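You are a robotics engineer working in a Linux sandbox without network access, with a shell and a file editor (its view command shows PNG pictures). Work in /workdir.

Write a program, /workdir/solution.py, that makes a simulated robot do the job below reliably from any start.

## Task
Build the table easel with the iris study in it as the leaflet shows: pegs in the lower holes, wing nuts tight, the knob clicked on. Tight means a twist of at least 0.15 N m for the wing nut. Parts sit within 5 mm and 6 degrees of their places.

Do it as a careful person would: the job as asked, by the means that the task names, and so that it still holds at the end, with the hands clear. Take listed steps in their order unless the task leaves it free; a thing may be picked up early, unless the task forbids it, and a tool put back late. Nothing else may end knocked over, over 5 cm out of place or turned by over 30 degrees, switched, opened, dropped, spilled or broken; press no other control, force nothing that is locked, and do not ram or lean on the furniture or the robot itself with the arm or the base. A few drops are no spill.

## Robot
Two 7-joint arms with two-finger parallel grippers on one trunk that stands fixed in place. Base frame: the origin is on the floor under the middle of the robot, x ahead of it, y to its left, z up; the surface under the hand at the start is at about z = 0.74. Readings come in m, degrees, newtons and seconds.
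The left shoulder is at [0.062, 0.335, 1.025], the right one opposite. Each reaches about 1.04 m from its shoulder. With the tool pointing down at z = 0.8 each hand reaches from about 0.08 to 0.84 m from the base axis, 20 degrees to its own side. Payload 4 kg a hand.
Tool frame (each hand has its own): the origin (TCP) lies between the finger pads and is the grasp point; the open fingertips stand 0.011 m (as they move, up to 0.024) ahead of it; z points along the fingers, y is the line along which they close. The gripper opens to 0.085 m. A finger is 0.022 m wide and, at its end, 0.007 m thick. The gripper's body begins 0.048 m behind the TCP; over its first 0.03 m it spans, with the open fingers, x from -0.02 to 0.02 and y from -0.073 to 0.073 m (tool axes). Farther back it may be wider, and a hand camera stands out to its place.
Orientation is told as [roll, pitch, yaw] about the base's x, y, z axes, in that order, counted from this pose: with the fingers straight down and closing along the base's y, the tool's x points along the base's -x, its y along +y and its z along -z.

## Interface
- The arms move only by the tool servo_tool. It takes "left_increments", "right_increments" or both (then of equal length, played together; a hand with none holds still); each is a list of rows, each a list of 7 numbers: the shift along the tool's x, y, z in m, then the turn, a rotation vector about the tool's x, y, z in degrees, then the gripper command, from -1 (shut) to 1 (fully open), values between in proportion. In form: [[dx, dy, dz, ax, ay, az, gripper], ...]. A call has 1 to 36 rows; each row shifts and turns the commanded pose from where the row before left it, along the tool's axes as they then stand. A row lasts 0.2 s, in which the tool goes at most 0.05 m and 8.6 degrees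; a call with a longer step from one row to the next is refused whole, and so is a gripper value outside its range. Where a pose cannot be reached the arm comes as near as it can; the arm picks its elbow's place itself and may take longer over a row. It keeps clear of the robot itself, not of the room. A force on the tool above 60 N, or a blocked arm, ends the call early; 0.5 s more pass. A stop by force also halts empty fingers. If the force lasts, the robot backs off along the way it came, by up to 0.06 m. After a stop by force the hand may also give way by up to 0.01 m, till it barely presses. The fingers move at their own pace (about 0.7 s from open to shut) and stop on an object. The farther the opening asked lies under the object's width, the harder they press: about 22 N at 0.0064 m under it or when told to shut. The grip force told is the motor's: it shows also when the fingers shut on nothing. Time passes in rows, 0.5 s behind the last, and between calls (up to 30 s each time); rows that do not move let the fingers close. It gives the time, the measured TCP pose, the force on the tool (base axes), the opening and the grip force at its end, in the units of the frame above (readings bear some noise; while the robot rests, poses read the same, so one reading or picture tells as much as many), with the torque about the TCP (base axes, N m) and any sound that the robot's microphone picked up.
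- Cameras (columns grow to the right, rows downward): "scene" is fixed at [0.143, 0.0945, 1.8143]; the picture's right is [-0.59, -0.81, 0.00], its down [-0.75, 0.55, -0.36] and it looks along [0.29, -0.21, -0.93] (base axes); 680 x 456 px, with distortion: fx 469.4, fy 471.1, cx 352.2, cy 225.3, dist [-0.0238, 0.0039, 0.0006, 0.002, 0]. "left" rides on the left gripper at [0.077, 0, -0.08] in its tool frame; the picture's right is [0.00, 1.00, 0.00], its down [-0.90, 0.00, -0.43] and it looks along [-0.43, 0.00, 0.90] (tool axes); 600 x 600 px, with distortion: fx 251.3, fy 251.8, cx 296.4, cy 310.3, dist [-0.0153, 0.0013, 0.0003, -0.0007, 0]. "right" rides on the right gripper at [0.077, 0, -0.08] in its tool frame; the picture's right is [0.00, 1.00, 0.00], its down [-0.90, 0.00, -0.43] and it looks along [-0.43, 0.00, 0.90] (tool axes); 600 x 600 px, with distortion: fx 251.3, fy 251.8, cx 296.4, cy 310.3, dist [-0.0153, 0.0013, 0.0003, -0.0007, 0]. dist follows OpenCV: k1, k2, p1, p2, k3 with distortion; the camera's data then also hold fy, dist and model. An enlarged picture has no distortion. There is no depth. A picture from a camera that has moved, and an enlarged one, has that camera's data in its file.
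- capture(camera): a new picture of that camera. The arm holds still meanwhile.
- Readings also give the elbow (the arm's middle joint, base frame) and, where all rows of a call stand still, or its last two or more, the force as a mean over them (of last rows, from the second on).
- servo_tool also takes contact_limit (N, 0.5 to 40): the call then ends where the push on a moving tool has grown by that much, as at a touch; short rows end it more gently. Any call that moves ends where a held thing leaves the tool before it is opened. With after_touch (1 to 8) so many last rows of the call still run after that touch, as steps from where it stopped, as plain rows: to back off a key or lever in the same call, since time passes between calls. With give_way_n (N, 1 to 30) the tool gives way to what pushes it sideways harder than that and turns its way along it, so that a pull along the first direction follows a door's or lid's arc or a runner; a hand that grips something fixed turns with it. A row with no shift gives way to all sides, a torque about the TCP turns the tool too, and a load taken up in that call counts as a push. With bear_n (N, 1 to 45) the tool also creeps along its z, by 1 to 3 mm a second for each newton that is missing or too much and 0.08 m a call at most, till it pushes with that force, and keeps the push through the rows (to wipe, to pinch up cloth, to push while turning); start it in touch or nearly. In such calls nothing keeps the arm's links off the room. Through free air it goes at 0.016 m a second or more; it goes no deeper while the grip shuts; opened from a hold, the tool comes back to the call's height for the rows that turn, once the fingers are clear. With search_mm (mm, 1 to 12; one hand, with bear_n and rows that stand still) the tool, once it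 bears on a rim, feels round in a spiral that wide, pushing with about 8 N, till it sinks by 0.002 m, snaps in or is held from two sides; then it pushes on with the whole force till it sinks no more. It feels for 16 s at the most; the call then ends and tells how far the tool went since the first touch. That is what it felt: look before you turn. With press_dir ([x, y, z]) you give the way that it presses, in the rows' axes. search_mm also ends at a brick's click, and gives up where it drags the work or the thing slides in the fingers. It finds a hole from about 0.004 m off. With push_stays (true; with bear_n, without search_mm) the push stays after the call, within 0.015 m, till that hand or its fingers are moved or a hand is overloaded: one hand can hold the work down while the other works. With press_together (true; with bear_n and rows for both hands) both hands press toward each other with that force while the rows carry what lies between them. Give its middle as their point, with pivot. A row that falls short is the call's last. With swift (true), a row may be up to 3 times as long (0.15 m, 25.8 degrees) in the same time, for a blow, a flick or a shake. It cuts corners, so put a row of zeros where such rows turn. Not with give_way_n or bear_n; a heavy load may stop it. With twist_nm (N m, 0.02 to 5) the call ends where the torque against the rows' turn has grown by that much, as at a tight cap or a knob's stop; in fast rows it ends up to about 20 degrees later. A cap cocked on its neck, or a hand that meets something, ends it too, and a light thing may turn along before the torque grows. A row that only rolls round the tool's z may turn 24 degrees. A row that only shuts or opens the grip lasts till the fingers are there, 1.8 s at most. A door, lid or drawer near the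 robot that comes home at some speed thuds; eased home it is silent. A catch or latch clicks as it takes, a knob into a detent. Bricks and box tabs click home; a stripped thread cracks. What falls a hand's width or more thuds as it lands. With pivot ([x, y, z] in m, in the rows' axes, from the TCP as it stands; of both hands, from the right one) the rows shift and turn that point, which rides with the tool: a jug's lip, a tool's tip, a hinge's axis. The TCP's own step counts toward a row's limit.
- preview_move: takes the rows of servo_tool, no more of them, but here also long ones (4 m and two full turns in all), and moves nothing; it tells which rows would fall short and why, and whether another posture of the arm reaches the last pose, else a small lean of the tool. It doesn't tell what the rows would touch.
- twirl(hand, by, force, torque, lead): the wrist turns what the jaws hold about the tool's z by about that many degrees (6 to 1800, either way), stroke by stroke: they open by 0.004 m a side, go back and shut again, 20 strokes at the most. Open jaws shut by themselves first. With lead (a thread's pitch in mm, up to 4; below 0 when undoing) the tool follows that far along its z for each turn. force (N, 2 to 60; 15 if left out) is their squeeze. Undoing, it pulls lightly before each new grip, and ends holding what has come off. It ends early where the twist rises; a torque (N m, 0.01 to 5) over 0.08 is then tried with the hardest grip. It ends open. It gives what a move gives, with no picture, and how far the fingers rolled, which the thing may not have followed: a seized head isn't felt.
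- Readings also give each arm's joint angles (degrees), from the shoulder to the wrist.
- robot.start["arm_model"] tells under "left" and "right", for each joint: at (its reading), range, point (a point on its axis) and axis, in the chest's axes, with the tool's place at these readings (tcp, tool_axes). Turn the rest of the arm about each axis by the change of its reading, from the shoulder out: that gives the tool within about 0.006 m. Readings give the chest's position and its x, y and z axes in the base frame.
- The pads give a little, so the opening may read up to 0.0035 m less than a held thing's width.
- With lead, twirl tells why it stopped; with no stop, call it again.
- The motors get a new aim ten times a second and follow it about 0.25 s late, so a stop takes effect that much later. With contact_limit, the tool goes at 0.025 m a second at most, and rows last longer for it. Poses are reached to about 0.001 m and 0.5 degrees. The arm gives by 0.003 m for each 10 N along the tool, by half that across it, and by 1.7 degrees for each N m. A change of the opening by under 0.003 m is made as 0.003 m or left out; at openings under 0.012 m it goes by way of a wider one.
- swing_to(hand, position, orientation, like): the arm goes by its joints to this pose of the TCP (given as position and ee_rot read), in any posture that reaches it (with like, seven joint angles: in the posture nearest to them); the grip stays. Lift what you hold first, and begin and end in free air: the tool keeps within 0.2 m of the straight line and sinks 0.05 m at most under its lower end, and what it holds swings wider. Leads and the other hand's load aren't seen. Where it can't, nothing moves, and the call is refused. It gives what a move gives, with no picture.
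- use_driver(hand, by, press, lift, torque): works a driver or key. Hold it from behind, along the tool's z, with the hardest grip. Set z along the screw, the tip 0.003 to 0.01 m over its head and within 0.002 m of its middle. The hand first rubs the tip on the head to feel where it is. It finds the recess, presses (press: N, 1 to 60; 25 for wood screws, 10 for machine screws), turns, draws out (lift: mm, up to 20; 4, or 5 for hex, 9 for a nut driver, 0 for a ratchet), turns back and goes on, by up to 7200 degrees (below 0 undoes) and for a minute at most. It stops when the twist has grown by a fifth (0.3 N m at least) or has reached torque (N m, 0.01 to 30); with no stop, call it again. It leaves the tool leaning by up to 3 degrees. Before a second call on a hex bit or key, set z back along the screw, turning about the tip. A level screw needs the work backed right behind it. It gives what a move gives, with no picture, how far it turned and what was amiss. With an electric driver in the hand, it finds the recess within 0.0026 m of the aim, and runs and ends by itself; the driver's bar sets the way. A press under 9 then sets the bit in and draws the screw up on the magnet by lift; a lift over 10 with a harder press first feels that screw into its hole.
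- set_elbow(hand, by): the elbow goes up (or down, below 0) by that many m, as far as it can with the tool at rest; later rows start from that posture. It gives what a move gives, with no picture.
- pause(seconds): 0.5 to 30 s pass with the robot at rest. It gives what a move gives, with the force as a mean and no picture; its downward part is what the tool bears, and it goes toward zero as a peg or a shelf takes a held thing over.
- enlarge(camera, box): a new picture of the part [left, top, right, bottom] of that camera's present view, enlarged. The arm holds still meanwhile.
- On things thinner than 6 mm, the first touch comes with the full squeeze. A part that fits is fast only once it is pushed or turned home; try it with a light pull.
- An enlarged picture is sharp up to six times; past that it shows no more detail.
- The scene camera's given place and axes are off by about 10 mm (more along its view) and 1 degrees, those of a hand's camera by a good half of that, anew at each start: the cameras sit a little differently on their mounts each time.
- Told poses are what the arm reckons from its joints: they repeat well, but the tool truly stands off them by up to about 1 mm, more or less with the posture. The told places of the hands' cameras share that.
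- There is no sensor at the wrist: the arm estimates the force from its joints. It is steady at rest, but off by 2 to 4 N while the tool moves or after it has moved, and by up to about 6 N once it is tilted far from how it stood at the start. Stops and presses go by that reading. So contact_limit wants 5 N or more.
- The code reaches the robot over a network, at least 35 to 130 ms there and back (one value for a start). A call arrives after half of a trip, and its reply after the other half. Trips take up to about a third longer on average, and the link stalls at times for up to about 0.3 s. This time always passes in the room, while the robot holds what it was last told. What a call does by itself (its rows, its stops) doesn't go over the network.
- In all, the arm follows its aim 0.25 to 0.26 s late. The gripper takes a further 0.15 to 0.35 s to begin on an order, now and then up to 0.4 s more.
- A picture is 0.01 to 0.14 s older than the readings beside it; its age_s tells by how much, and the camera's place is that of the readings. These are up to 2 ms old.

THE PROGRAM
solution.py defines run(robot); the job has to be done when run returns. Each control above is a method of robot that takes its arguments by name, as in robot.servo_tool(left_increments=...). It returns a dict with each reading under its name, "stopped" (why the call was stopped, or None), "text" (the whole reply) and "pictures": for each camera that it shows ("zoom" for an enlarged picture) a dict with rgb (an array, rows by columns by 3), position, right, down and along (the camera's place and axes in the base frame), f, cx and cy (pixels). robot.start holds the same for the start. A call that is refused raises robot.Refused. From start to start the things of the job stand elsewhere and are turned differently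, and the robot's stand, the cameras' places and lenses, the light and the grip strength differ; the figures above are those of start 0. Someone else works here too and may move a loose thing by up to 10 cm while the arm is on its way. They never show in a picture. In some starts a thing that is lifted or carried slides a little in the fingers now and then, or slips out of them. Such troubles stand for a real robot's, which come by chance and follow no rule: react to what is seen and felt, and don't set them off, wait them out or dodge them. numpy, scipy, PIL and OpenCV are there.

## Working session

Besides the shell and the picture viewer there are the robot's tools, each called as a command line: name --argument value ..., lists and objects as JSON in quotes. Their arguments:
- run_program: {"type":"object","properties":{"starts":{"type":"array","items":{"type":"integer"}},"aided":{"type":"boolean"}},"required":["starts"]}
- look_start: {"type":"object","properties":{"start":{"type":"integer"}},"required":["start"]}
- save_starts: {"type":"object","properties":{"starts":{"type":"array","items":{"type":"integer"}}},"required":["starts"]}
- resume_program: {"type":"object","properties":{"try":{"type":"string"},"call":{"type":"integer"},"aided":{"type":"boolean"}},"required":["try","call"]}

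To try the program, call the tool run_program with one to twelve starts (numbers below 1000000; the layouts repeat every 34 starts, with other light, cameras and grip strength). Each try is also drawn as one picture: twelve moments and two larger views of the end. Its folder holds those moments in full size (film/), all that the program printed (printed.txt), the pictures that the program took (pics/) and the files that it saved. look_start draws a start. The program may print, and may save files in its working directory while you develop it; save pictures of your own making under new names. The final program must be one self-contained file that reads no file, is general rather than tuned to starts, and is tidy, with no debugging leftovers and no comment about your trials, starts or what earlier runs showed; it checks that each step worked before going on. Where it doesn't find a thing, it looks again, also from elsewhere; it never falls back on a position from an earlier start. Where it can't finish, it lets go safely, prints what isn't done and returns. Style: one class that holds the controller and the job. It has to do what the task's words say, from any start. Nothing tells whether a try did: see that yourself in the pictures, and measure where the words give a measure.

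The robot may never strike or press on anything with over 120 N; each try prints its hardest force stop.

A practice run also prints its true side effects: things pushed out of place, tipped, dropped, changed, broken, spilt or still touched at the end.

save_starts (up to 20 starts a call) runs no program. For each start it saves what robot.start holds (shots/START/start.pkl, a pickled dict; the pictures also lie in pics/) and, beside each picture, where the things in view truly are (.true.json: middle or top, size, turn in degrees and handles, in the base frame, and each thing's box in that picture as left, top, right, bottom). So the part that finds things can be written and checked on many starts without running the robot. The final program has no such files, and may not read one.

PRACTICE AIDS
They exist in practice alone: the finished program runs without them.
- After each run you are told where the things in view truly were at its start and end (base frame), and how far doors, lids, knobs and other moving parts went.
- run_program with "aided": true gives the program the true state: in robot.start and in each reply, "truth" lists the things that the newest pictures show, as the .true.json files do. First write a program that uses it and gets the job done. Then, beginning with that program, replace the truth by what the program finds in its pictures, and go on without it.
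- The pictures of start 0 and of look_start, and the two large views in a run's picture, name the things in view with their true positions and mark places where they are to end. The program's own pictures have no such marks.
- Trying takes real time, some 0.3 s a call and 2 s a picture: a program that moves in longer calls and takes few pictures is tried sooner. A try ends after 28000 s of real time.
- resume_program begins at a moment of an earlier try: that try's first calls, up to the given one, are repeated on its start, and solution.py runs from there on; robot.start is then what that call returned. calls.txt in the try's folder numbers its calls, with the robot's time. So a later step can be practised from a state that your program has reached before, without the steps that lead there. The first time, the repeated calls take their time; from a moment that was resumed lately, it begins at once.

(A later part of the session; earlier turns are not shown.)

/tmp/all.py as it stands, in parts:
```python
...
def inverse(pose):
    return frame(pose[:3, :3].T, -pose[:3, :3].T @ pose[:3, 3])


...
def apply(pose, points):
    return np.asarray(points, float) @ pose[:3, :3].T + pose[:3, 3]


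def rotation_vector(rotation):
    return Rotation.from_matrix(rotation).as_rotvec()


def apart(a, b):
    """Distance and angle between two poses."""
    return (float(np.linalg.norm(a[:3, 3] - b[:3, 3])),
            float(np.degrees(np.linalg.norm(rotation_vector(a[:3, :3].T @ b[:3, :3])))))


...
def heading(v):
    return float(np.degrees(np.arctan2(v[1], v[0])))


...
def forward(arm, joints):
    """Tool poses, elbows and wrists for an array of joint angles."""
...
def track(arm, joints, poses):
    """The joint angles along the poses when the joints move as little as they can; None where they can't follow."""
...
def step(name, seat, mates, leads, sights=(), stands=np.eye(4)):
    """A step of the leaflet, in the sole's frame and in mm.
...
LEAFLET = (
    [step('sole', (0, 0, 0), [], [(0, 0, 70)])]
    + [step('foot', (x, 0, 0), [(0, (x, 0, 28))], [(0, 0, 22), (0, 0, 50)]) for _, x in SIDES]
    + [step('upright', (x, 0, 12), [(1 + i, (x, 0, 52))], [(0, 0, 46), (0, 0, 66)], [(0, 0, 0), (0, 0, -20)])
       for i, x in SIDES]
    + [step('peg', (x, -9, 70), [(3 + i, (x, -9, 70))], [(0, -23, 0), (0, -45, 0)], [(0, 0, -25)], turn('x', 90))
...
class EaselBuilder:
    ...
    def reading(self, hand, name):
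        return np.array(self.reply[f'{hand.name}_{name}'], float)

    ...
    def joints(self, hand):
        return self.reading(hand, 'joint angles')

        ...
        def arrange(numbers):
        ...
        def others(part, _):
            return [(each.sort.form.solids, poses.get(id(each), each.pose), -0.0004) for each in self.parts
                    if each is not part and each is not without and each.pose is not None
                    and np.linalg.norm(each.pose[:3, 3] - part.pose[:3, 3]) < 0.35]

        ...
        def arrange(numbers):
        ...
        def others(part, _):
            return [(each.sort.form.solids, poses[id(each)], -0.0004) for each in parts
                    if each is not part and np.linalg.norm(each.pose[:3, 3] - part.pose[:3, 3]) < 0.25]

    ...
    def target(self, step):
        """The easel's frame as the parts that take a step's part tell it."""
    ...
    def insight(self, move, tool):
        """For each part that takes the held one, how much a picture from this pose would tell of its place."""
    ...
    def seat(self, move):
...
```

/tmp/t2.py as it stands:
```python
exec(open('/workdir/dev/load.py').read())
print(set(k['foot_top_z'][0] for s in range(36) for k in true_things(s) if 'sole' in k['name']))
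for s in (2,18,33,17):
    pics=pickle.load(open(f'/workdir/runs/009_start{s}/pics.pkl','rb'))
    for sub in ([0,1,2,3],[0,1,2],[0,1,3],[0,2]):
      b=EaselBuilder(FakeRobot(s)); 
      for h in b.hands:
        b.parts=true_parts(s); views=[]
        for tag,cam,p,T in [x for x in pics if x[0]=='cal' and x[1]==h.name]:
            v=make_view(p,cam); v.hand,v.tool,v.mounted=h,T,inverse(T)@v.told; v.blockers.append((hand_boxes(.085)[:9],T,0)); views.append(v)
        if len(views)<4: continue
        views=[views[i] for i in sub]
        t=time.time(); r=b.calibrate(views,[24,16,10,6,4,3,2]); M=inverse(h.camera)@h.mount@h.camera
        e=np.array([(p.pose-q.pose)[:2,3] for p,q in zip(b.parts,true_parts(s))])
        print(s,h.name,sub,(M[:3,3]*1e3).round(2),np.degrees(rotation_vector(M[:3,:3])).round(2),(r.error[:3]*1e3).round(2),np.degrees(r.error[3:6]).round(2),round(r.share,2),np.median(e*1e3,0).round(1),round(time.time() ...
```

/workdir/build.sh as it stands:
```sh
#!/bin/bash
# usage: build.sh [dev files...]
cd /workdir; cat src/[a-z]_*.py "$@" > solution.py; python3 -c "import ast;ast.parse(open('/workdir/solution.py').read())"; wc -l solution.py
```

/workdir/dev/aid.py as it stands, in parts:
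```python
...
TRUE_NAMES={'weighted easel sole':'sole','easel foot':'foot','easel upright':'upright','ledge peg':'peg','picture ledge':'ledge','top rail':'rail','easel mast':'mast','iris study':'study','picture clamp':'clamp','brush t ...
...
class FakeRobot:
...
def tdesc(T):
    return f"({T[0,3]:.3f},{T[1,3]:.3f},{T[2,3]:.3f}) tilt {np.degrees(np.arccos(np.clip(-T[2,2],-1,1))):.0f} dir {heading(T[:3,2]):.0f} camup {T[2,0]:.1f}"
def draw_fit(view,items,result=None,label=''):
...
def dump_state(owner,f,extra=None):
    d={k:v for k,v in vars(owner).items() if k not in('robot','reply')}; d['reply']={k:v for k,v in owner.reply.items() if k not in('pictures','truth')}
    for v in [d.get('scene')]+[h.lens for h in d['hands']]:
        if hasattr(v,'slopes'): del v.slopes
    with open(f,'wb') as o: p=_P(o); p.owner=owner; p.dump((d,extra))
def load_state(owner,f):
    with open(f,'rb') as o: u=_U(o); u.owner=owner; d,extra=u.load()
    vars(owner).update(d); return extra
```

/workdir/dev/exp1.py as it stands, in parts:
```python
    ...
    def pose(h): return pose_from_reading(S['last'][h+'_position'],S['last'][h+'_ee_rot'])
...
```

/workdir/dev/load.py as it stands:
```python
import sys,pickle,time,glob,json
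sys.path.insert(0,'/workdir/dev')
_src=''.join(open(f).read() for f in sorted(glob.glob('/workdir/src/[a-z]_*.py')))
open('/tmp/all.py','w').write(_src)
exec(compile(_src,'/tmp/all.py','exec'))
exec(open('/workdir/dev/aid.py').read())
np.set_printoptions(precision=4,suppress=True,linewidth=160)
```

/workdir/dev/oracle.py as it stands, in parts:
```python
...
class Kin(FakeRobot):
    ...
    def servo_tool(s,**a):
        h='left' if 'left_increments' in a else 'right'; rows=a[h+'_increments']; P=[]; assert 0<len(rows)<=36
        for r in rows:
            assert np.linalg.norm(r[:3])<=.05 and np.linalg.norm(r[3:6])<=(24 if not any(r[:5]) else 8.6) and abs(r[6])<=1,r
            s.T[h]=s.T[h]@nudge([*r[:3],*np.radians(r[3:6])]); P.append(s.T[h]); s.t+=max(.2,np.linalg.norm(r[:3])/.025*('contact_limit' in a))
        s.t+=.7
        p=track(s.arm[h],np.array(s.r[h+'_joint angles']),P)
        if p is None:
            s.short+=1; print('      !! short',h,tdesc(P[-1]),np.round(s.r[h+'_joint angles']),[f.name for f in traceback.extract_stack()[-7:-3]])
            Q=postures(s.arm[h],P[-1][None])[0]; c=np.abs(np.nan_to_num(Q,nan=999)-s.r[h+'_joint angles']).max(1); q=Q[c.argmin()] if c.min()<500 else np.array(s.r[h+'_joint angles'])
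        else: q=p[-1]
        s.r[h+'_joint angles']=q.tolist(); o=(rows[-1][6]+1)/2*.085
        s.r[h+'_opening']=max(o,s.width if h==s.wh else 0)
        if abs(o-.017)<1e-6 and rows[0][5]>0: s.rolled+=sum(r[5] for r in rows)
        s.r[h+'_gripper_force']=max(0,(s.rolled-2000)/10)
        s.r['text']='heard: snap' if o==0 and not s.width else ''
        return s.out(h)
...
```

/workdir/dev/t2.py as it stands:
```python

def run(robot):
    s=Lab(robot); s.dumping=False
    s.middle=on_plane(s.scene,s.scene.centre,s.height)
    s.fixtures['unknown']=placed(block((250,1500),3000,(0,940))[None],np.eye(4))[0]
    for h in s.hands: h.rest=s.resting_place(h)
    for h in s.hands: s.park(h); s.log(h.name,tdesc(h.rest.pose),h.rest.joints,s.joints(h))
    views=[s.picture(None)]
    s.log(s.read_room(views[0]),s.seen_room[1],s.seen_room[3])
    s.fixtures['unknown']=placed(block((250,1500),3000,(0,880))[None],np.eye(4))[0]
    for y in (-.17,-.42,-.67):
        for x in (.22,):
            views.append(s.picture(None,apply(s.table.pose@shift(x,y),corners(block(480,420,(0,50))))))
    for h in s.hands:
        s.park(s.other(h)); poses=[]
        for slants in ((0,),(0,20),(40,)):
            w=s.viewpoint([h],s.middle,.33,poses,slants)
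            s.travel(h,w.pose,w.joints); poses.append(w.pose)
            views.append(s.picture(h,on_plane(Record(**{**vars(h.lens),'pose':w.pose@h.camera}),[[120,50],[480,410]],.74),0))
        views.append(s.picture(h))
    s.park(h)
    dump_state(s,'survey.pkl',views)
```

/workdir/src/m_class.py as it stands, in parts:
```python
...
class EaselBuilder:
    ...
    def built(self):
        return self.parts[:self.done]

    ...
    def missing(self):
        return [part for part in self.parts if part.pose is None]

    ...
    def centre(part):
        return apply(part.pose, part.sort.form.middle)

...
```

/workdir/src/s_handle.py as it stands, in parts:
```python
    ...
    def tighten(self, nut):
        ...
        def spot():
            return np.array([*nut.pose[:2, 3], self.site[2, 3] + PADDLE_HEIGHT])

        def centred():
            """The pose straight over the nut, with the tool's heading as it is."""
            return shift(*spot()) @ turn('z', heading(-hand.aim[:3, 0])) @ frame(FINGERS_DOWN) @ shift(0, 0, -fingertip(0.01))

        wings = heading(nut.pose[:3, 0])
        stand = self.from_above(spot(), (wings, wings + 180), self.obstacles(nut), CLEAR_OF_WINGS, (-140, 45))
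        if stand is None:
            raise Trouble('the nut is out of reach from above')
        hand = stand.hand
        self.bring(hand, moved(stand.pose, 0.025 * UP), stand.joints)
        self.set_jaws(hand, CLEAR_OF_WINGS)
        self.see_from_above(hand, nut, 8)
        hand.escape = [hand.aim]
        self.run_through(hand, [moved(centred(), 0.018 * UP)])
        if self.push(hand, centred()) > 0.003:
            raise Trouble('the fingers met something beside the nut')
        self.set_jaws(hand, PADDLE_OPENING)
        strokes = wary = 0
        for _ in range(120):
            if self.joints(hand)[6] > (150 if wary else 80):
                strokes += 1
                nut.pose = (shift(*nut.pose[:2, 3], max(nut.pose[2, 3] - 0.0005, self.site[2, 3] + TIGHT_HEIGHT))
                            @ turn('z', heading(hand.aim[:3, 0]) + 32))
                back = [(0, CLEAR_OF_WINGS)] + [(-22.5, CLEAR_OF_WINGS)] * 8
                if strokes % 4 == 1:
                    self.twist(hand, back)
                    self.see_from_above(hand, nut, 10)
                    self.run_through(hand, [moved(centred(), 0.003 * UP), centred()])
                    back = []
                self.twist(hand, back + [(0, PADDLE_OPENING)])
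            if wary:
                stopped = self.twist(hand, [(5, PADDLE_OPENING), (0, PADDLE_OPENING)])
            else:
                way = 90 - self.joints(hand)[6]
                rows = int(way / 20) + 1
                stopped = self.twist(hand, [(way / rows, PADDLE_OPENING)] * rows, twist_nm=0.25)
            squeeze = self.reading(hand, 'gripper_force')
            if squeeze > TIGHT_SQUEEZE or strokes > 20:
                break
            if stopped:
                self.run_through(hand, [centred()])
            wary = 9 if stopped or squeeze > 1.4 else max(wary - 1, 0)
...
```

```bash
cd /workdir && python3 - <<'E'
s=open('dev/oracle.py').read()
s=s.replace("        p=track(s.arm[h],np.array(s.r[h+'_joint angles']),P)\n","""        if not any(any(r[:5]) for r in rows): p=[np.array(s.r[h+'_joint angles'])+np.eye(7)[6]*sum(r[5] for r in rows)]
        else: p=track(s.arm[h],np.array(s.r[h+'_joint angles']),P)
""")
open('dev/oracle.py','w').write(s)
E
export OMP_NUM_THREADS=1
(python3 dev/oracle.py $(seq -s, 0 2 33) > /tmp/or_a.txt 2>&1 &) ; (python3 dev/oracle.py $(seq -s, 1 2 33) > /tmp/or_b.txt 2>&1 &); sleep 1; grep -n "roll\|joint 7\|q7" -r dev/t2.py dev/lab.py | head
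```

```text
(no output)
```

```bash
cd /workdir && sed -n 60,184p dev/lab.py | cut -c1-260 | sed -n 70,125p; ls runs/039_start0 | head -20; tail -5 runs/039_start0/calls.txt
```

```text
    def clear(s,p,n):
        fixed=s.obstacles(p); ev=np.arange(len(grasps_of(p.sort).cost))
        later=np.concatenate([fixed]+[placed(KINDS[x.name].form.hull,s.site@x.seat)[0] for x in LEAFLET[:n]])
        m=s.staging(p,LEAFLET[n],[s.all_options(h,p.sort,p.pose,ev,fixed) for h in s.hands],fixed,later)
        s.log('clear',p.name,m.hand.name,m.cost,m.width,tdesc(p.pose@m.tool),'|',tdesc(m.goal@m.tool))
        s.pick(p,m); s.lay(m)
    def calib0(s):
        for h in s.hands:
            s.park(s.other(h)); views=[]; poses=[]
            for slants in ((0,),(0,20),(40,)):
                w=s.viewpoint([h],np.array([.48,-.08,.75]),.31,poses,slants)
                s.travel(h,w.pose,w.joints); poses.append(w.pose)
                views.append(s.picture(h,on_plane(Record(**{**vars(h.lens),'pose':w.pose@h.camera}),[[120,50],[480,410]],.74),0))
            r=s.calibrate(views,[24,16,10,6,4,3,2]); s.log('calib',h.name,r.numbers[:6]*1e3,r.error[:6]*1e3,r.share)
    def insert(s,m,limit=6,extra=.001,tries=10,done=1.5,play=.5):
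        h,step=m.hand,m.step; out=s.site[:3,:3]@unit(step.leads[0]); L=np.linalg.norm(step.leads[0])
        side=np.array([s.site[:3,0],np.cross(out,s.site[:3,0])])
        grid=np.stack(np.meshgrid(*[np.arange(-2.5,2.51,.1)]*2,indexing='ij'),-1)
        belief=(1+(grid**2).sum(2)/.5**2/3)**-2.5
        errs=[]
        for k in range(tries):
            s.measure(h,step)
            chance=ndimage.gaussian_filter(ndimage.uniform_filter(belief,int(20*play)|1),2.5)
            d=grid.reshape(-1,2)[chance.argmax()]
            seat=s.at(h,step,0); gap=(s.tool(h)-seat)[:3,3]@out; aim=moved(seat,d@side*MM)
            s.log('  off',s.left(h,step),'d',d)
            for i in range(1 if k else 2):
                s.follow(h,[moved(aim,out*(gap+.005))]*2+[moved(aim,out*(gap+.002)),moved(aim,out*(gap-.001))])
                errs.append(side@(s.tool(h)-aim)[:3,3])
            s.follow(h,[moved(aim,out*(gap+.003))]*2)
            st=s.go(h,moved(aim,-out*extra),.005,contact_limit=limit); s.state(h,'pushed')
            gap=(s.tool(h)-seat)[:3,3]@out; at=side@(s.tool(h)-seat)[:3,3]/MM; s.log('  left',at,gap*1e3,np.array(errs[-3:]).ravel()*1e3)
            if gap*1e3<done: return True
            belief*=1-.85/(1+np.exp((np.abs(grid-at).max(2)-play)/.1))
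            s.go(h,moved(h.aim,.005*out))
        return False
    def after(s,h,n):
        p=s.built[n]; v=s.picture(h)
        r=s.adjust([v],[([p],p.pose,(1,1,1,1,1,1)),(list(s.built.values()),s.site,(2,2,.4,0,0,1))],.003)
        for q in s.built.values(): q.pose=r.poses[id(q)]
        s.site=s.built[0].pose
        d=inverse(s.site@LEAFLET[n].seat)@p.pose
        s.log('after',p.name,d[:3,3]*1e3,np.degrees(rotation_vector(d[:3,:3])),r.seen[id(p)])
    def exact(s,h,T,n=3):
        for i in range(n):
            s.go(h,T,.004); e=s.tool(h)[:3,3]-T[:3,3]
            if np.linalg.norm(e[:2])<.00025: break
            h.aim=moved(h.aim,.7*e)
        s.log('exact',i,e*1e3)
    def search(s,m,mm=2,force=10,rows=3,down=-UP,**k):
        h=m.hand; t0=s.reply['time']
        st=s.follow(h,[h.aim]*rows,bear_n=force,search_mm=mm,press_dir=(h.aim[:3,:3].T@down).round(4).tolist(),**k)
        s.state(h,'search'); s.log('  left',s.left(h,m.step),'took',s.reply['time']-t0); return st
    def push(s,m,extra=.001,limit=6,pace=.004):
        h,step=m.hand,m.step
        st=s.go(h,s.at(h,step,0,extra),pace,contact_limit=limit); s.state(h,'pushed'); s.log('  left',s.left(h,step)); return st
calls.txt
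film
film.png
pics
printed.txt
solution.py
survey.pkl
18 33.2 s enlarge
19 36.7 s servo_tool
20 36.8 s enlarge
21 36.9 s capture
22 47.2 s swing_to
```

```bash
cd /workdir && cat > dev/log.py <<'E'

import traceback,sys
np.set_printoptions(suppress=True,linewidth=220)
_fit=fit
LAST=[None]
def fit(arrange,spread,reaches,others,start=None):
    r=_fit(arrange,spread,reaches,others,start); r.sights=[(v,cam,f,T,others(k,v)) for k,v,cam,f,T in arrange(r.numbers)]; LAST[0]=r; return r
_Base=EaselBuilder
class EaselBuilder(_Base):
    calls=0; truth=(); resumed=False
    def __init__(s,robot):
        if 'arm_model' in robot.start and len(robot.start.get('pictures',{}))==3 and robot.start['time']<.1: super().__init__(robot)
        else:
            load_state(s,open('/workdir/dev/resume.txt').read().strip()); s.robot=robot; s.resumed=True
            if 'left_position' in robot.start: s.reply=robot.start
    def survey(s):
        if s.resumed: s.resumed=False; return
        try: super().survey()
        finally:
            s.log('survey done; missing',[p.name for p in s.missing()],'mounts',*[np.r_[h.mount[:3,3]*1e3,np.degrees(rotation_vector(h.mount[:3,:3]))] for h in s.hands])
    def log(s,*a):
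        print(f"[{s.reply['time']:.0f} #{s.calls}]",*[np.round(x,2) if isinstance(x,(np.ndarray,float)) else x for x in a])
    def call(s,control,**a):
        s.calls+=1; r=super().call(control,**a)
        if 'truth' in r: s.truth=r['truth']
        extra=[l for l in r['text'].split('\n') if not l.startswith(('left_','right_','chest','time','left joints','right joints'))]
        if control not in('enlarge','capture') and (r['stopped'] or 'heard' in r['text'] or 'short' in r['text']):
            h=s.hands['right_increments' in a or a.get('hand')=='right']
            s.log('    call',control,[f.name for f in traceback.extract_stack()[-6:-1] if f.name not in('call','follow','go')][-3:],'F',s.reading(h,'force'),str(r['stopped'])[:70],re.findall('heard:[^\n]*',r['text']),[l[:200] for l in extra if 'short' in l])
        return r
    def draw(s,r,tag):
        views={id(v):v for v,*_ in r.sights}
        for i,v in enumerate(views.values()):
            old=v.pose; v.pose=next(c for vv,c,*_ in r.sights if vv is v)
            cv2.imwrite(f'f{s.calls:04d}_{tag}{i or ""}.jpg',draw_fit(v,[(f,T,o) for vv,_,f,T,o in r.sights if vv is v],label=f'{tag} t={s.reply["time"]:.0f} n={r.count} {r.share:.2f}'),[cv2.IMWRITE_JPEG_QUALITY,88]); v.pose=old
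    def terr(s,p):
        c=s.centre(p); T=[(np.array(k['centre'])-c) for k in s.truth if TRUE_NAMES.get(k['name'])==p.name]
        return min(T,key=np.linalg.norm)*1e3 if T else ''
    def advance(s):
        dump_state(s,f'state{s.calls}.pkl'); t=time.process_time()
        try: super().advance()
        except Trouble: raise
        except Exception: traceback.print_exc(file=sys.stdout); raise
    def choose_site(s):
        t=time.process_time(); super().choose_site(); s.log('site',s.site[:2,3],heading(s.site[:3,0]),'done',s.done,'cpu',time.process_time()-t)
    def plan(s):
        t=time.process_time(); m=super().plan()
        s.log('PLAN',s.done,m.part.name,m.hand.name,'seat' if m.step else 'stage',float(m.cost),'w',round(m.width*1e3),tdesc(m.part.pose@m.tool),'|',tdesc(m.goal@m.tool),'cpu',time.process_time()-t); return m
    def rated(s,name,pose,views,sag=0.,without=None):
        g=super().rated(name,pose,views,sag,without); who=sys._getframe(1).f_code.co_name
        if who=='look_over':
            s.log('  look',name,'mark',g.mark,g.sighted,'share',float(g.share),'moved',(g.pose-pose)[:2,3]*1e3,apart(g.pose,pose)[1],'true',s.terr(g)); s.draw(LAST[0],'look_'+name)
        elif who=='verify':
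            s.vs.append(f"{name} {g.mark:.2f}" if g.sighted else f"({name} {g.share:.2f})")
        return g
    def verify(s,view,parts,least):
        s.vs=[]; super().verify(view,parts,least)
        if parts: s.log('  verify',view.camera,', '.join(s.vs))
    def detect(s,view,views,least,any_way=False,sag=0.):
        before=s.missing(); t=time.process_time(); super().detect(view,views,least,any_way,sag)
        new=[p for p in before if p.pose is not None]
        if before and (new or any_way): s.log('  detect',view.camera,least,[(p.name,np.round(s.centre(p),3).tolist()) for p in new],'cpu',time.process_time()-t)
    def lose(s,p):
        if sys._getframe(1).f_code.co_name!='survey': s.log('  LOSE',p.name,sys._getframe(1).f_code.co_name)
        super().lose(p)
    def calibrate(s,views,rough):
        r=super().calibrate(views,rough); s.log('calibrate',r.count,float(r.share)); return r
    def check_hold(s,h,*a):
        old=h.hold; v=super().check_hold(h,*a); d=old@inverse(h.hold); d=h.hold@inverse(old)
        s.log('  hold',bool(v),s.rr.count,float(s.rr.share),'slid',(apply(h.hold,h.load.sort.form.middle)-apply(old,h.load.sort.form.middle))*1e3,np.degrees(rotation_vector(d[:3,:3])),'true',s.terr(h.load)); s.draw(s.rr,'hold_'+h.load.name); return v
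    def refit(s,views,parts,*a):
        s.rr=super().refit(views,parts,*a)
        if sys._getframe(1).f_code.co_name!='check_hold': s.log('  easel',s.rr.count,float(s.rr.share),s.rr.numbers*1e3); s.draw(s.rr,'easel')
        return s.rr
    def measure(s,m):
        r=super().measure(m); off=inverse(s.target(m.step)@m.step.seat@m.turn)@m.part.pose; R=(m.step.seat@m.turn)[:3,:3]
        s.log('  meas',sys._getframe(1).f_code.co_name,'off',R@off[:3,3]*1e3,R@np.degrees(rotation_vector(off[:3,:3])),'part',np.array(r.seen[id(m.part)]),'mates',*[np.array(r.seen[id(s.parts[n])]) for n,_ in m.step.mates],'F',s.reading(m.hand,'force')); s.draw(r,'meas_'+m.part.name); return r
    def peek(s,m):
        s.log('  insight',np.linalg.eigvalsh(s.insight(m,m.hand.aim)).ravel()); super().peek(m)
    def push(s,h,pose):
        left=super().push(h,pose)
        if left>.0015: s.log('  push',sys._getframe(1).f_code.co_name,'left',left*1e3,'F',s.reading(h,'force'))
        return left
    def is_seated(s,views):
        ok=super().is_seated(views); p=s.built()[-1]; st=LEAFLET[s.done-1]; d=inverse(s.site@st.seat)@p.pose
        s.log('  seated',ok,p.name,np.array(LAST[0].seen[id(p)]),st.seat[:3,:3]@d[:3,3]*1e3,np.degrees(rotation_vector(d[:3,:3])),'true',s.terr(p)); s.draw(LAST[0],'seated_'+p.name); return ok
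    def see_from_above(s,h,p,d):
        try: z=super().see_from_above(h,p,d); s.log('  above',p.name,np.array(LAST[0].seen[id(p)]),z*1e3,LAST[0].numbers[:4]*1e3,'true',s.terr(p)); return z
        finally: s.draw(LAST[0],'above_'+p.name)
    def twist(s,h,rows,**o):
        st=super().twist(h,rows,**o)
        s.log('    twist',round(sum(a for a,_ in rows)),'q7',float(s.joints(h)[6]),'sq',float(s.reading(h,'gripper_force')),'open',float(s.reading(h,'opening'))*1e3,'T',s.reading(h,'wrist_torque')); return st
    def swing(s,h,pose,joints):
        s.log('    swing',h.name,np.round(s.joints(h)),'->',np.round(joints),'load' if h.load else ''); super().swing(h,pose,joints)
    def finish(s):
        dump_state(s,f'state{s.calls}.pkl'); super().finish(); s.log('END cpu',time.process_time())
E
./build.sh dev/aid.py dev/log.py; cat /tmp/or_a.txt /tmp/or_b.txt
```

```text
2493 solution.py
room not ok
      !! short right (0.485,-0.195,0.969) tilt 0 dir -20 camup -0.0 [ 32.  23.  20.  93.  -8.  65. -90.] ['advance', 'tighten', 'tighten', 'run_through']
      !! short right (0.485,-0.195,0.969) tilt 0 dir -20 camup -0.0 [ -24.   62. -100.   91.   61.   98.  -90.] ['advance', 'tighten', 'tighten', 'run_through']
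      !! short right (0.485,-0.195,0.969) tilt 0 dir -20 camup -0.0 [ -9.  28. -40.  92.  19.  67. -90.] ['advance', 'tighten', 'tighten', 'run_through']
The easel is built.
== 0 site [ 0.48 -0.12] -90 t=782 calls=386 swings=18 short=3 cpu=21 nut>:r1.0 clamp>:r0.6 knob>:l4.1 foot:r0.6 foot:r0.8 upright:l2.2 upright>:r2.5 upright:l2.2 peg:l3.0 peg:r4.7* trough:l0.9* ledge:r3.3* rail:r2.3* nut:l1.2* nut:r2.1* mast:l2.9* study:l1.2** clamp:r0.6* knob:l1.3
room not ok
      !! short right (0.549,-0.115,0.969) tilt 0 dir 24 camup -0.0 [ 19.  34.  -9.  73.   5.  72. -90.] ['advance', 'tighten', 'tighten', 'run_through']
      !! short right (0.549,-0.115,0.969) tilt 0 dir 24 camup 0.0 [ 31.  34.  13.  74. 173. -73. -90.] ['advance', 'tighten', 'tighten', 'run_through']
With 11 parts in place: there is no way to bring the nut to its seat.
With 11 parts in place: there is no way to bring the nut to its seat.
With 11 parts in place: there is no way to bring the nut to its seat.
With 11 parts in place: there is no way to bring the nut to its seat.
With 11 parts in place: there is no way to bring the nut to its seat.
With 11 parts in place: there is no way to bring the nut to its seat.
With 11 parts in place: there is no way to bring the nut to its seat.
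With 11 parts in place: there is no way to bring the nut to its seat.
With 11 parts in place: there is no way to bring the nut to its seat.
With 11 parts in place: there is no way to bring the nut to its seat.
Not done: nut, mast, study, clamp, knob.
== 2 site [ 0.61 -0.15] -30 t=591 calls=279 swings=19 short=2 cpu=14 peg>:l3.7 peg>:r3.1 nut>:r1.3 sole:r0.9 foot:r0.3 foot:r0.4 upright:l2.4 upright>:r2.3 upright:r2.3 peg:l2.8 peg:r2.8 trough:r0.8* ledge>:r4.7 ledge:l4.5* rail:r1.1* nut:l1.5*
room not ok
      !! short right (0.616,-0.145,0.969) tilt 0 dir -2 camup -0.0 [ 27.  42.  18.  61. -12.  79. -90.] ['advance', 'tighten', 'tighten', 'run_through']
The easel is built.
== 1 site [ 0.57 -0.09] -50 t=732 calls=361 swings=12 short=1 cpu=14 nut>:l1.1 clamp>:l1.1 foot:r0.5 foot:r0.3 upright:l2.1 upright:r5.0 peg:r2.2 peg:r2.2 trough:r1.6* ledge:r4.4* rail:r1.0* nut:l2.5* nut:r1.5* mast:l2.6* study:l1.3** clamp:r0.8* knob:r1.2
```

```bash
cd /workdir && cat > /tmp/t.py <<'E'
exec(open('/workdir/dev/load.py').read())
b=EaselBuilder(FakeRobot(0)); h=b.hands[1]; print(h.arm.signs,h.arm.range,h.arm.tool)
q=b.joints(h); T=forward(h.arm,q)[0]; T2=forward(h.arm,q+np.eye(7)[6]*10)[0]; print(np.degrees(rotation_vector((inverse(T)@T2)[:3,:3])))
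E
python3 /tmp/t.py; cat dev/t1.py dev/t2.py | cut -c1-300; grep -l "q7\|joint" runs/03*/printed.txt
```

```text
[ 1.  1. -1.  1. -1.  1. -1.] [[-175.  175.]
 [-126.  126.]
 [-175.  175.]
 [   2.  145.]
 [-175.  175.]
 [-117.  117.]
 [-175.  175.]] [[-1.  0. -0.]
 [-0. -1. -0.]
 [-0.  0.  1.]]
[  0.  -0. -10.]

def run(robot):
    s=Lab(robot); s.restore((36,489)); s.dumping=False
    try: body(s)
    except Exception:
        dump_state(s,'crash.pkl',s.last); raise
def see(s,h,p,tag,yaw=5):
    v=s.picture(h,apply(p.pose,corners(block(70,70,(-20,30)))))
    r=s.adjust([v],[([p],p.pose,(.5,.5,1.5,1,1,yaw)),(list(s.built.values()),s.site,(1.5,1.5,.5,.1,.1,.5))],.003)
    for q in s.built.values(): q.pose=r.poses[id(q)]
    s.site=s.built[0].pose
    d=inverse(s.built[9].pose)@p.pose
    s.log(tag,d[:3,3]*1e3,'yaw',heading(p.pose[:3,0]),'tilt',np.degrees(np.arccos(p.pose[2,2])),r.seen[id(p)],'site',s.site[:3,3]*1e3,heading(s.site[:3,0]))
def roll(s,h,by,pace=24,**o):
    n=int(np.ceil(abs(by)/pace)); g=2*h.opening/WIDE_OPEN-1
    r=s.call('servo_tool',**{f'{h.name}_increments':[[0,0,0,0,0,by/n,g]]*n},**o)
    h.aim=h.aim@turn('z',by) if not r['stopped'] else s.tool(h)
    if by>0: s.state(h,f'roll {by} {heading(s.tool(h)[:3,0]):.0f}')
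    return r['stopped']
def body(s):
    m=s.m; h=m.hand; p=h.load
    s.push(m,extra=.002); s.seated(15,m)
    s.set_jaws(h,0); T=h.aim.copy(); T[:3,3]=p.pose[:3,3]+UP*(.016+.0243+.004)
    s.go(h,T,.02); s.go(h,moved(T,-.008*UP),.004,contact_limit=5); s.state(h,'touch')
    for i in range(14):
        st=s.follow(h,[moved(h.aim,-.0015*UP)]*3); s.state(h,'step'); s.truth('knob')
        if s.reading(h,'force')[2]>36: break
    print(s.reply['text'][-300:])
    s.go(h,moved(h.aim,.06*UP)); s.state(h,'back')
    s.truth('knob','clamp','mast')

def run(robot):
    s=Lab(robot); s.dumping=False
    s.middle=on_plane(s.scene,s.scene.centre,s.height)
    s.fixtures['unknown']=placed(block((250,1500),3000,(0,940))[None],np.eye(4))[0]
    for h in s.hands: h.rest=s.resting_place(h)
    for h in s.hands: s.park(h); s.log(h.name,tdesc(h.rest.pose),h.rest.joints,s.joints(h))
    views=[s.picture(None)]
    s.log(s.read_room(views[0]),s.seen_room[1],s.seen_room[3])
    s.fixtures['unknown']=placed(block((250,1500),3000,(0,880))[None],np.eye(4))[0]
    for y in (-.17,-.42,-.67):
        for x in (.22,):
            views.append(s.picture(None,apply(s.table.pose@shift(x,y),corners(block(480,420,(0,50))))))
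    for h in s.hands:
        s.park(s.other(h)); poses=[]
        for slants in ((0,),(0,20),(40,)):
            w=s.viewpoint([h],s.middle,.33,poses,slants)
            s.travel(h,w.pose,w.joints); poses.append(w.pose)
            views.append(s.picture(h,on_plane(Record(**{**vars(h.lens),'pose':w.pose@h.camera}),[[120,50],[480,410]],.74),0))
        views.append(s.picture(h))
    s.park(h)
    dump_state(s,'survey.pkl',views)
runs/030_start0/printed.txt
runs/038_start0/printed.txt
runs/039_start16/printed.txt
runs/039_start6/printed.txt
```

```bash
cd /workdir && grep -n "joint" runs/030_start0/printed.txt | head -5 | cut -c1-400; grep -n "roll" runs/030_start0/printed.txt | head -8 | cut -c1-300; grep -n -i "joints" runs/030_start0/solution.py | tail -5 | cut -c1-250; ls runs
```

```text
12:left_joint angles: [55.9, 41.1, 29.0, 64.5, -19.2, 79.2, -0.7]
21:right_joint angles: [35.1, -5.6, 57.7, 95.8, 4.6, 87.0, 132.2]
35:left_joint angles: [26.7, 43.5, -33.0, 63.0, 22.3, 79.3, 152.2]
44:right_joint angles: [35.1, -5.6, 57.7, 95.8, 4.6, 87.0, 132.2]
2:[530] roll -180 pos [484.7 -55.9 969.2] F [ 0.5  1.8 -1.2] T [-0.18  0.07  0.04] open 44.4 0.0 []
5:[563] twirl pos [484.3 -54.6 967.3] F [ 0.8 -0.1 -0.5] T [ 0.14  0.1  -0.09] open 20.0 0.0 ['fingers rolled: 360.0', 'strokes: 4']
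25:fingers rolled: 360.0
28:[586] twirl pos [485.1 -54.4 966.8] F [-0.6 -1.3 -0.7] T [ 0.19 -0.21  0.02] open 19.2 0.1 ['fingers rolled: 360.0', 'strokes: 3']
48:fingers rolled: 360.0
1319:        s.log(tag,'pos',s.tool(h)[:3,3]*1e3,'F',s.reading(h,'force'),'T',s.reading(h,'wrist_torque'),'open',float(s.reading(h,'opening'))*1e3,float(s.reading(h,'gripper_force')),[l.replace("the commanded pose now lies on the row's line, as far a
1326:        Q=postures(h.arm,T[None])[0]; c=strain(h.arm,Q)+np.abs(np.nan_to_num(Q)-s.joints(h)).max(1)/200
1415:                s.travel(h,w.pose,w.joints); poses.append(w.pose)
1477:    s.state(h,f'roll {by}'); s.log('   ',s.joints(h),heading(s.tool(h)[:3,0]))
1483:        r=s.call('twirl',hand=h.name,by=360,force=15,torque=.25,lead=1); s.state(h,'twirl'); s.log(s.joints(h)); print(r['text'][-700:])
002_start1
004_start1
005_start0
006_start0
007_start0
008_start0
009_start17
009_start18
009_start2
009_start33
010_start0
011_start0
012_start0
013_start0
014_start0
015_start0
016_start0
017_start0
018_start0
019_start0
020_start0
021_start0
022_start0
023_start0
024_start0
025_start0
026_start0
027_start0
028_start0
029_start0
030_start0
031_start0
032_start0
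033_start0
034_start0
035_start0
036_start0
037_start0
038_start0
039_start0
039_start1
039_start13
039_start16
039_start17
039_start3
039_start33
039_start6
```

```bash
cd /workdir && sed -n 1,6p runs/030_start0/printed.txt | cut -c1-300; sed -n 1465,1485p runs/030_start0/solution.py | cut -c1-250; grep -h "roll" runs/03[1-3]_start0/printed.txt | head -12 | cut -c1-220; cat /tmp/or_a.txt /tmp/or_b.txt | grep -v "short\|room not\|built" | uniq
```

```text
resumed keys ['stopped', 'text', 'time', 'chest position', 'chest axes', '2.39 times; it has an f, cx and cy of its own', 'truth', 'pictures', 'arm_model']
[530] roll -180 pos [484.7 -55.9 969.2] F [ 0.5  1.8 -1.2] T [-0.18  0.07  0.04] open 44.4 0.0 []
[530]     [ 68.7  48.7  61.4  65.2 -41.4  87.2  12.8] -28.6
[530] back [-69.67  -1.03  18.03] yaw -29.23 tilt 0.55 (82, 0.7804878048780488) site [ 485.51 -125.93  740.54] -89.25
[563] twirl pos [484.3 -54.6 967.3] F [ 0.8 -0.1 -0.5] T [ 0.14  0.1  -0.09] open 20.0 0.0 ['fingers rolled: 360.0', 'strokes: 4']
[563] [ 55.9  41.1  29.   64.5 -19.2  79.2  -0.7]
        dump_state(s,'crash.pkl',s.last); raise
def see(s,h,p,tag,yaw=5):
    v=s.picture(h,apply(p.pose,corners(block(70,70,(-20,30)))))
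    r=s.adjust([v],[([p],p.pose,(.5,.5,1.5,1,1,yaw)),(list(s.built.values()),s.site,(1.5,1.5,.5,.1,.1,.5))],.003)
    for q in s.built.values(): q.pose=r.poses[id(q)]
    s.site=s.built[0].pose
    d=inverse(s.built[9].pose)@p.pose
    s.log(tag,d[:3,3]*1e3,'yaw',heading(p.pose[:3,0]),'tilt',np.degrees(np.arccos(p.pose[2,2])),r.seen[id(p)],'site',s.site[:3,3]*1e3,heading(s.site[:3,0]))
def roll(s,h,by,pace=24,**o):
    n=int(np.ceil(abs(by)/pace)); g=2*h.opening/WIDE_OPEN-1
    r=s.call('servo_tool',**{f'{h.name}_increments':[[0,0,0,0,0,by/n,g]]*n},**o)
    h.aim=h.aim@turn('z',by) if not r['stopped'] else s.tool(h)
    s.state(h,f'roll {by}'); s.log('   ',s.joints(h),heading(s.tool(h)[:3,0]))
    return r['stopped']
def body(s):
    m=s.m; h=m.hand; p=s.built[10]
    roll(s,h,-180); see(s,h,p,'back')
    for i in range(2):
        r=s.call('twirl',hand=h.name,by=360,force=15,torque=.25,lead=1); s.state(h,'twirl'); s.log(s.joints(h)); print(r['text'][-700:])
        h.aim=s.tool(h); h.opening=float(s.reading(h,'opening'))
        see(s,h,p,'twirled',30)
[535] roll 180 152 pos [483.7 -55.5 968.3] F [1.2 0.1 0.4] T [ 0.04  0.07 -0.13] open 16.8 0.5 []
[544] roll 180 151 pos [484.4 -55.5 969.3] F [-1.5  0.6  0.8] T [-0.01 -0.23 -0.02] open 17.2 0.5 []
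[555] roll 180 151 pos [484.4 -55.6 969.2] F [-0.2  0.7  1.3] T [-0.03 -0.01 -0.11] open 17.2 0.4 []
[565] roll 180 151 pos [483.4 -56.  968.7] F [0.4 1.4 0.9] T [-0.14  0.01  0.07] open 17.6 0.5 []
[575] roll 180 152 pos [484.5 -55.  969.3] F [ 0.5  1.1 -0.2] T [-0.02  0.11 -0.01] open 17.6 0.3 []
[584] roll 180 152 pos [484.6 -54.9 969.2] F [0.1 1.4 0.5] T [-0.08 -0.07  0.  ] open 16.8 0.2 []
[594] roll 180 151 pos [484.9 -55.2 969.5] F [-1.1 -0.3  0.1] T [ 0.06 -0.15 -0.08] open 17.2 0.6 []
[603] roll 180 152 pos [483.9 -55.2 968.7] F [-0.5  0.3 -0.9] T [0.05 0.1  0.  ] open 17.2 0.3 []
[613] roll 180 152 pos [484.8 -54.8 968.6] F [-1.3  0.6  0.4] T [ 0.03 -0.23 -0.04] open 17.2 0.1 []
[622] roll 180 151 pos [484.7 -54.6 969.2] F [1.  0.9 1.2] T [-0.06  0.07 -0.03] open 17.6 0.6 []
[630] roll 180 152 pos [484.8 -55.2 969.5] F [ 0.7  0.8 -0.2] T [-0.04  0.04 -0.09] open 17.6 0.9 []
[639] roll 180 152 pos [484.5 -55.1 969.1] F [ 1.7 -0.3  0.8] T [0.12 0.28 0.01] open 16.8 0.3 []
With 11 parts in place: there is no way to bring the nut to its seat.
Not done: nut, mast, study, clamp, knob.
With 11 parts in place: there is no way to bring the nut to its seat.
Not done: nut, mast, study, clamp, knob.
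With 10 parts in place: there is no way to bring the nut to its seat.
Not done: nut, nut, mast, study, clamp, knob.
With 8 parts in place: there is no way to bring the ledge to its seat.
Not done: ledge, rail, nut, nut, mast, study, clamp, knob.
```

```bash
cd /workdir && pkill -f oracle.py; python3 - <<'E'
s=open('src/s_handle.py').read()
s=s.replace("CLEAR_OF_WINGS, (-140, 45))","CLEAR_OF_WINGS, (-45, 140))")
s=s.replace("if self.joints(hand)[6] > (150 if wary else 80):","if self.joints(hand)[6] < (-150 if wary else -80):")
s=s.replace("way = 90 - self.joints(hand)[6]","way = self.joints(hand)[6] + 90")
open('src/s_handle.py','w').write(s)
s=open('dev/oracle.py').read()
s=s.replace("+np.eye(7)[6]*sum","-np.eye(7)[6]*sum")
open('dev/oracle.py','w').write(s)
E
./build.sh dev/aid.py dev/log.py;  cat /tmp/or_a.txt /tmp/or_b.txt | grep -v "short r\|short l\|room not\|built" | uniq
```

```text
2493 solution.py
== 0 site [ 0.48 -0.12] -90 t=782 calls=386 swings=18 short=3 cpu=21 nut>:r1.0 clamp>:r0.6 knob>:l4.1 foot:r0.6 foot:r0.8 upright:l2.2 upright>:r2.5 upright:l2.2 peg:l3.0 peg:r4.7* trough:l0.9* ledge:r3.3* rail:r2.3* nut:l1.2* nut:r2.1* mast:l2.9* study:l1.2** clamp:r0.6* knob:l1.3
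With 11 parts in place: there is no way to bring the nut to its seat.
Not done: nut, mast, study, clamp, knob.
== 2 site [ 0.61 -0.15] -30 t=591 calls=279 swings=19 short=2 cpu=14 peg>:l3.7 peg>:r3.1 nut>:r1.3 sole:r0.9 foot:r0.3 foot:r0.4 upright:l2.4 upright>:r2.3 upright:r2.3 peg:l2.8 peg:r2.8 trough:r0.8* ledge>:r4.7 ledge:l4.5* rail:r1.1* nut:l1.5*
With 11 parts in place: there is no way to bring the nut to its seat.
Not done: nut, mast, study, clamp, knob.
== 4 site [ 0.58 -0.01] -48 t=457 calls=224 swings=9 short=0 cpu=12 peg>:r2.6 foot:r0.4 foot:r0.2 upright:l2.4 upright>:r3.2 upright:r3.0 peg:r2.5* peg:r2.5 trough:l1.1* ledge:r6.0* rail:r1.0* nut:l2.4*
With 10 parts in place: there is no way to bring the nut to its seat.
Not done: nut, nut, mast, study, clamp, knob.
== 6 site [ 0.62 -0.07] -46 t=383 calls=193 swings=8 short=0 cpu=18 peg>:r2.6 clamp>:r0.8 foot:r0.8 foot:r0.2 upright:l2.1 upright>:r4.8 upright:r2.5 peg:r2.6 peg:r2.3* trough:r0.8* ledge>:r5.1 ledge:l3.6* rail:r1.6*
== 1 site [ 0.57 -0.09] -50 t=732 calls=361 swings=12 short=1 cpu=14 nut>:l1.1 clamp>:l1.1 foot:r0.5 foot:r0.3 upright:l2.1 upright:r5.0 peg:r2.2 peg:r2.2 trough:r1.6* ledge:r4.4* rail:r1.0* nut:l2.5* nut:r1.5* mast:l2.6* study:l1.3** clamp:r0.8* knob:r1.2
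With 8 parts in place: there is no way to bring the ledge to its seat.
Not done: ledge, rail, nut, nut, mast, study, clamp, knob.
== 3 site [0.51 0.03] -60 t=440 calls=231 swings=8 short=0 cpu=27 foot>:r1.1 clamp>:r0.5 sole:r0.9 foot:r0.4 foot:r0.4 upright:l2.0 upright>:r3.8 upright:l2.4 peg:l2.5 peg:r2.3* trough:l1.2* clamp>:r0.5 nut>:r0.8 mast>:r3.0 nut>:r0.8 mast>:r2.3 knob>:r1.5 knob>:r1.3
== 5 site [ 0.64 -0.12] -105 t=822 calls=404 swings=15 short=2 cpu=15 nut>:r0.9 nut>:r1.6 clamp>:r0.5 sole:r0.5 foot:r0.4 foot:r1.8 upright:l2.0 upright>:r2.7 upright:l2.3 peg:r2.9 peg:r2.4 trough:l1.1 ledge:r3.8* rail:r1.3* nut:l1.4* nut:r1.3* mast>:l2.7 mast:r2.4** study:l1.7** clamp:r0.8 knob:r1.4
```

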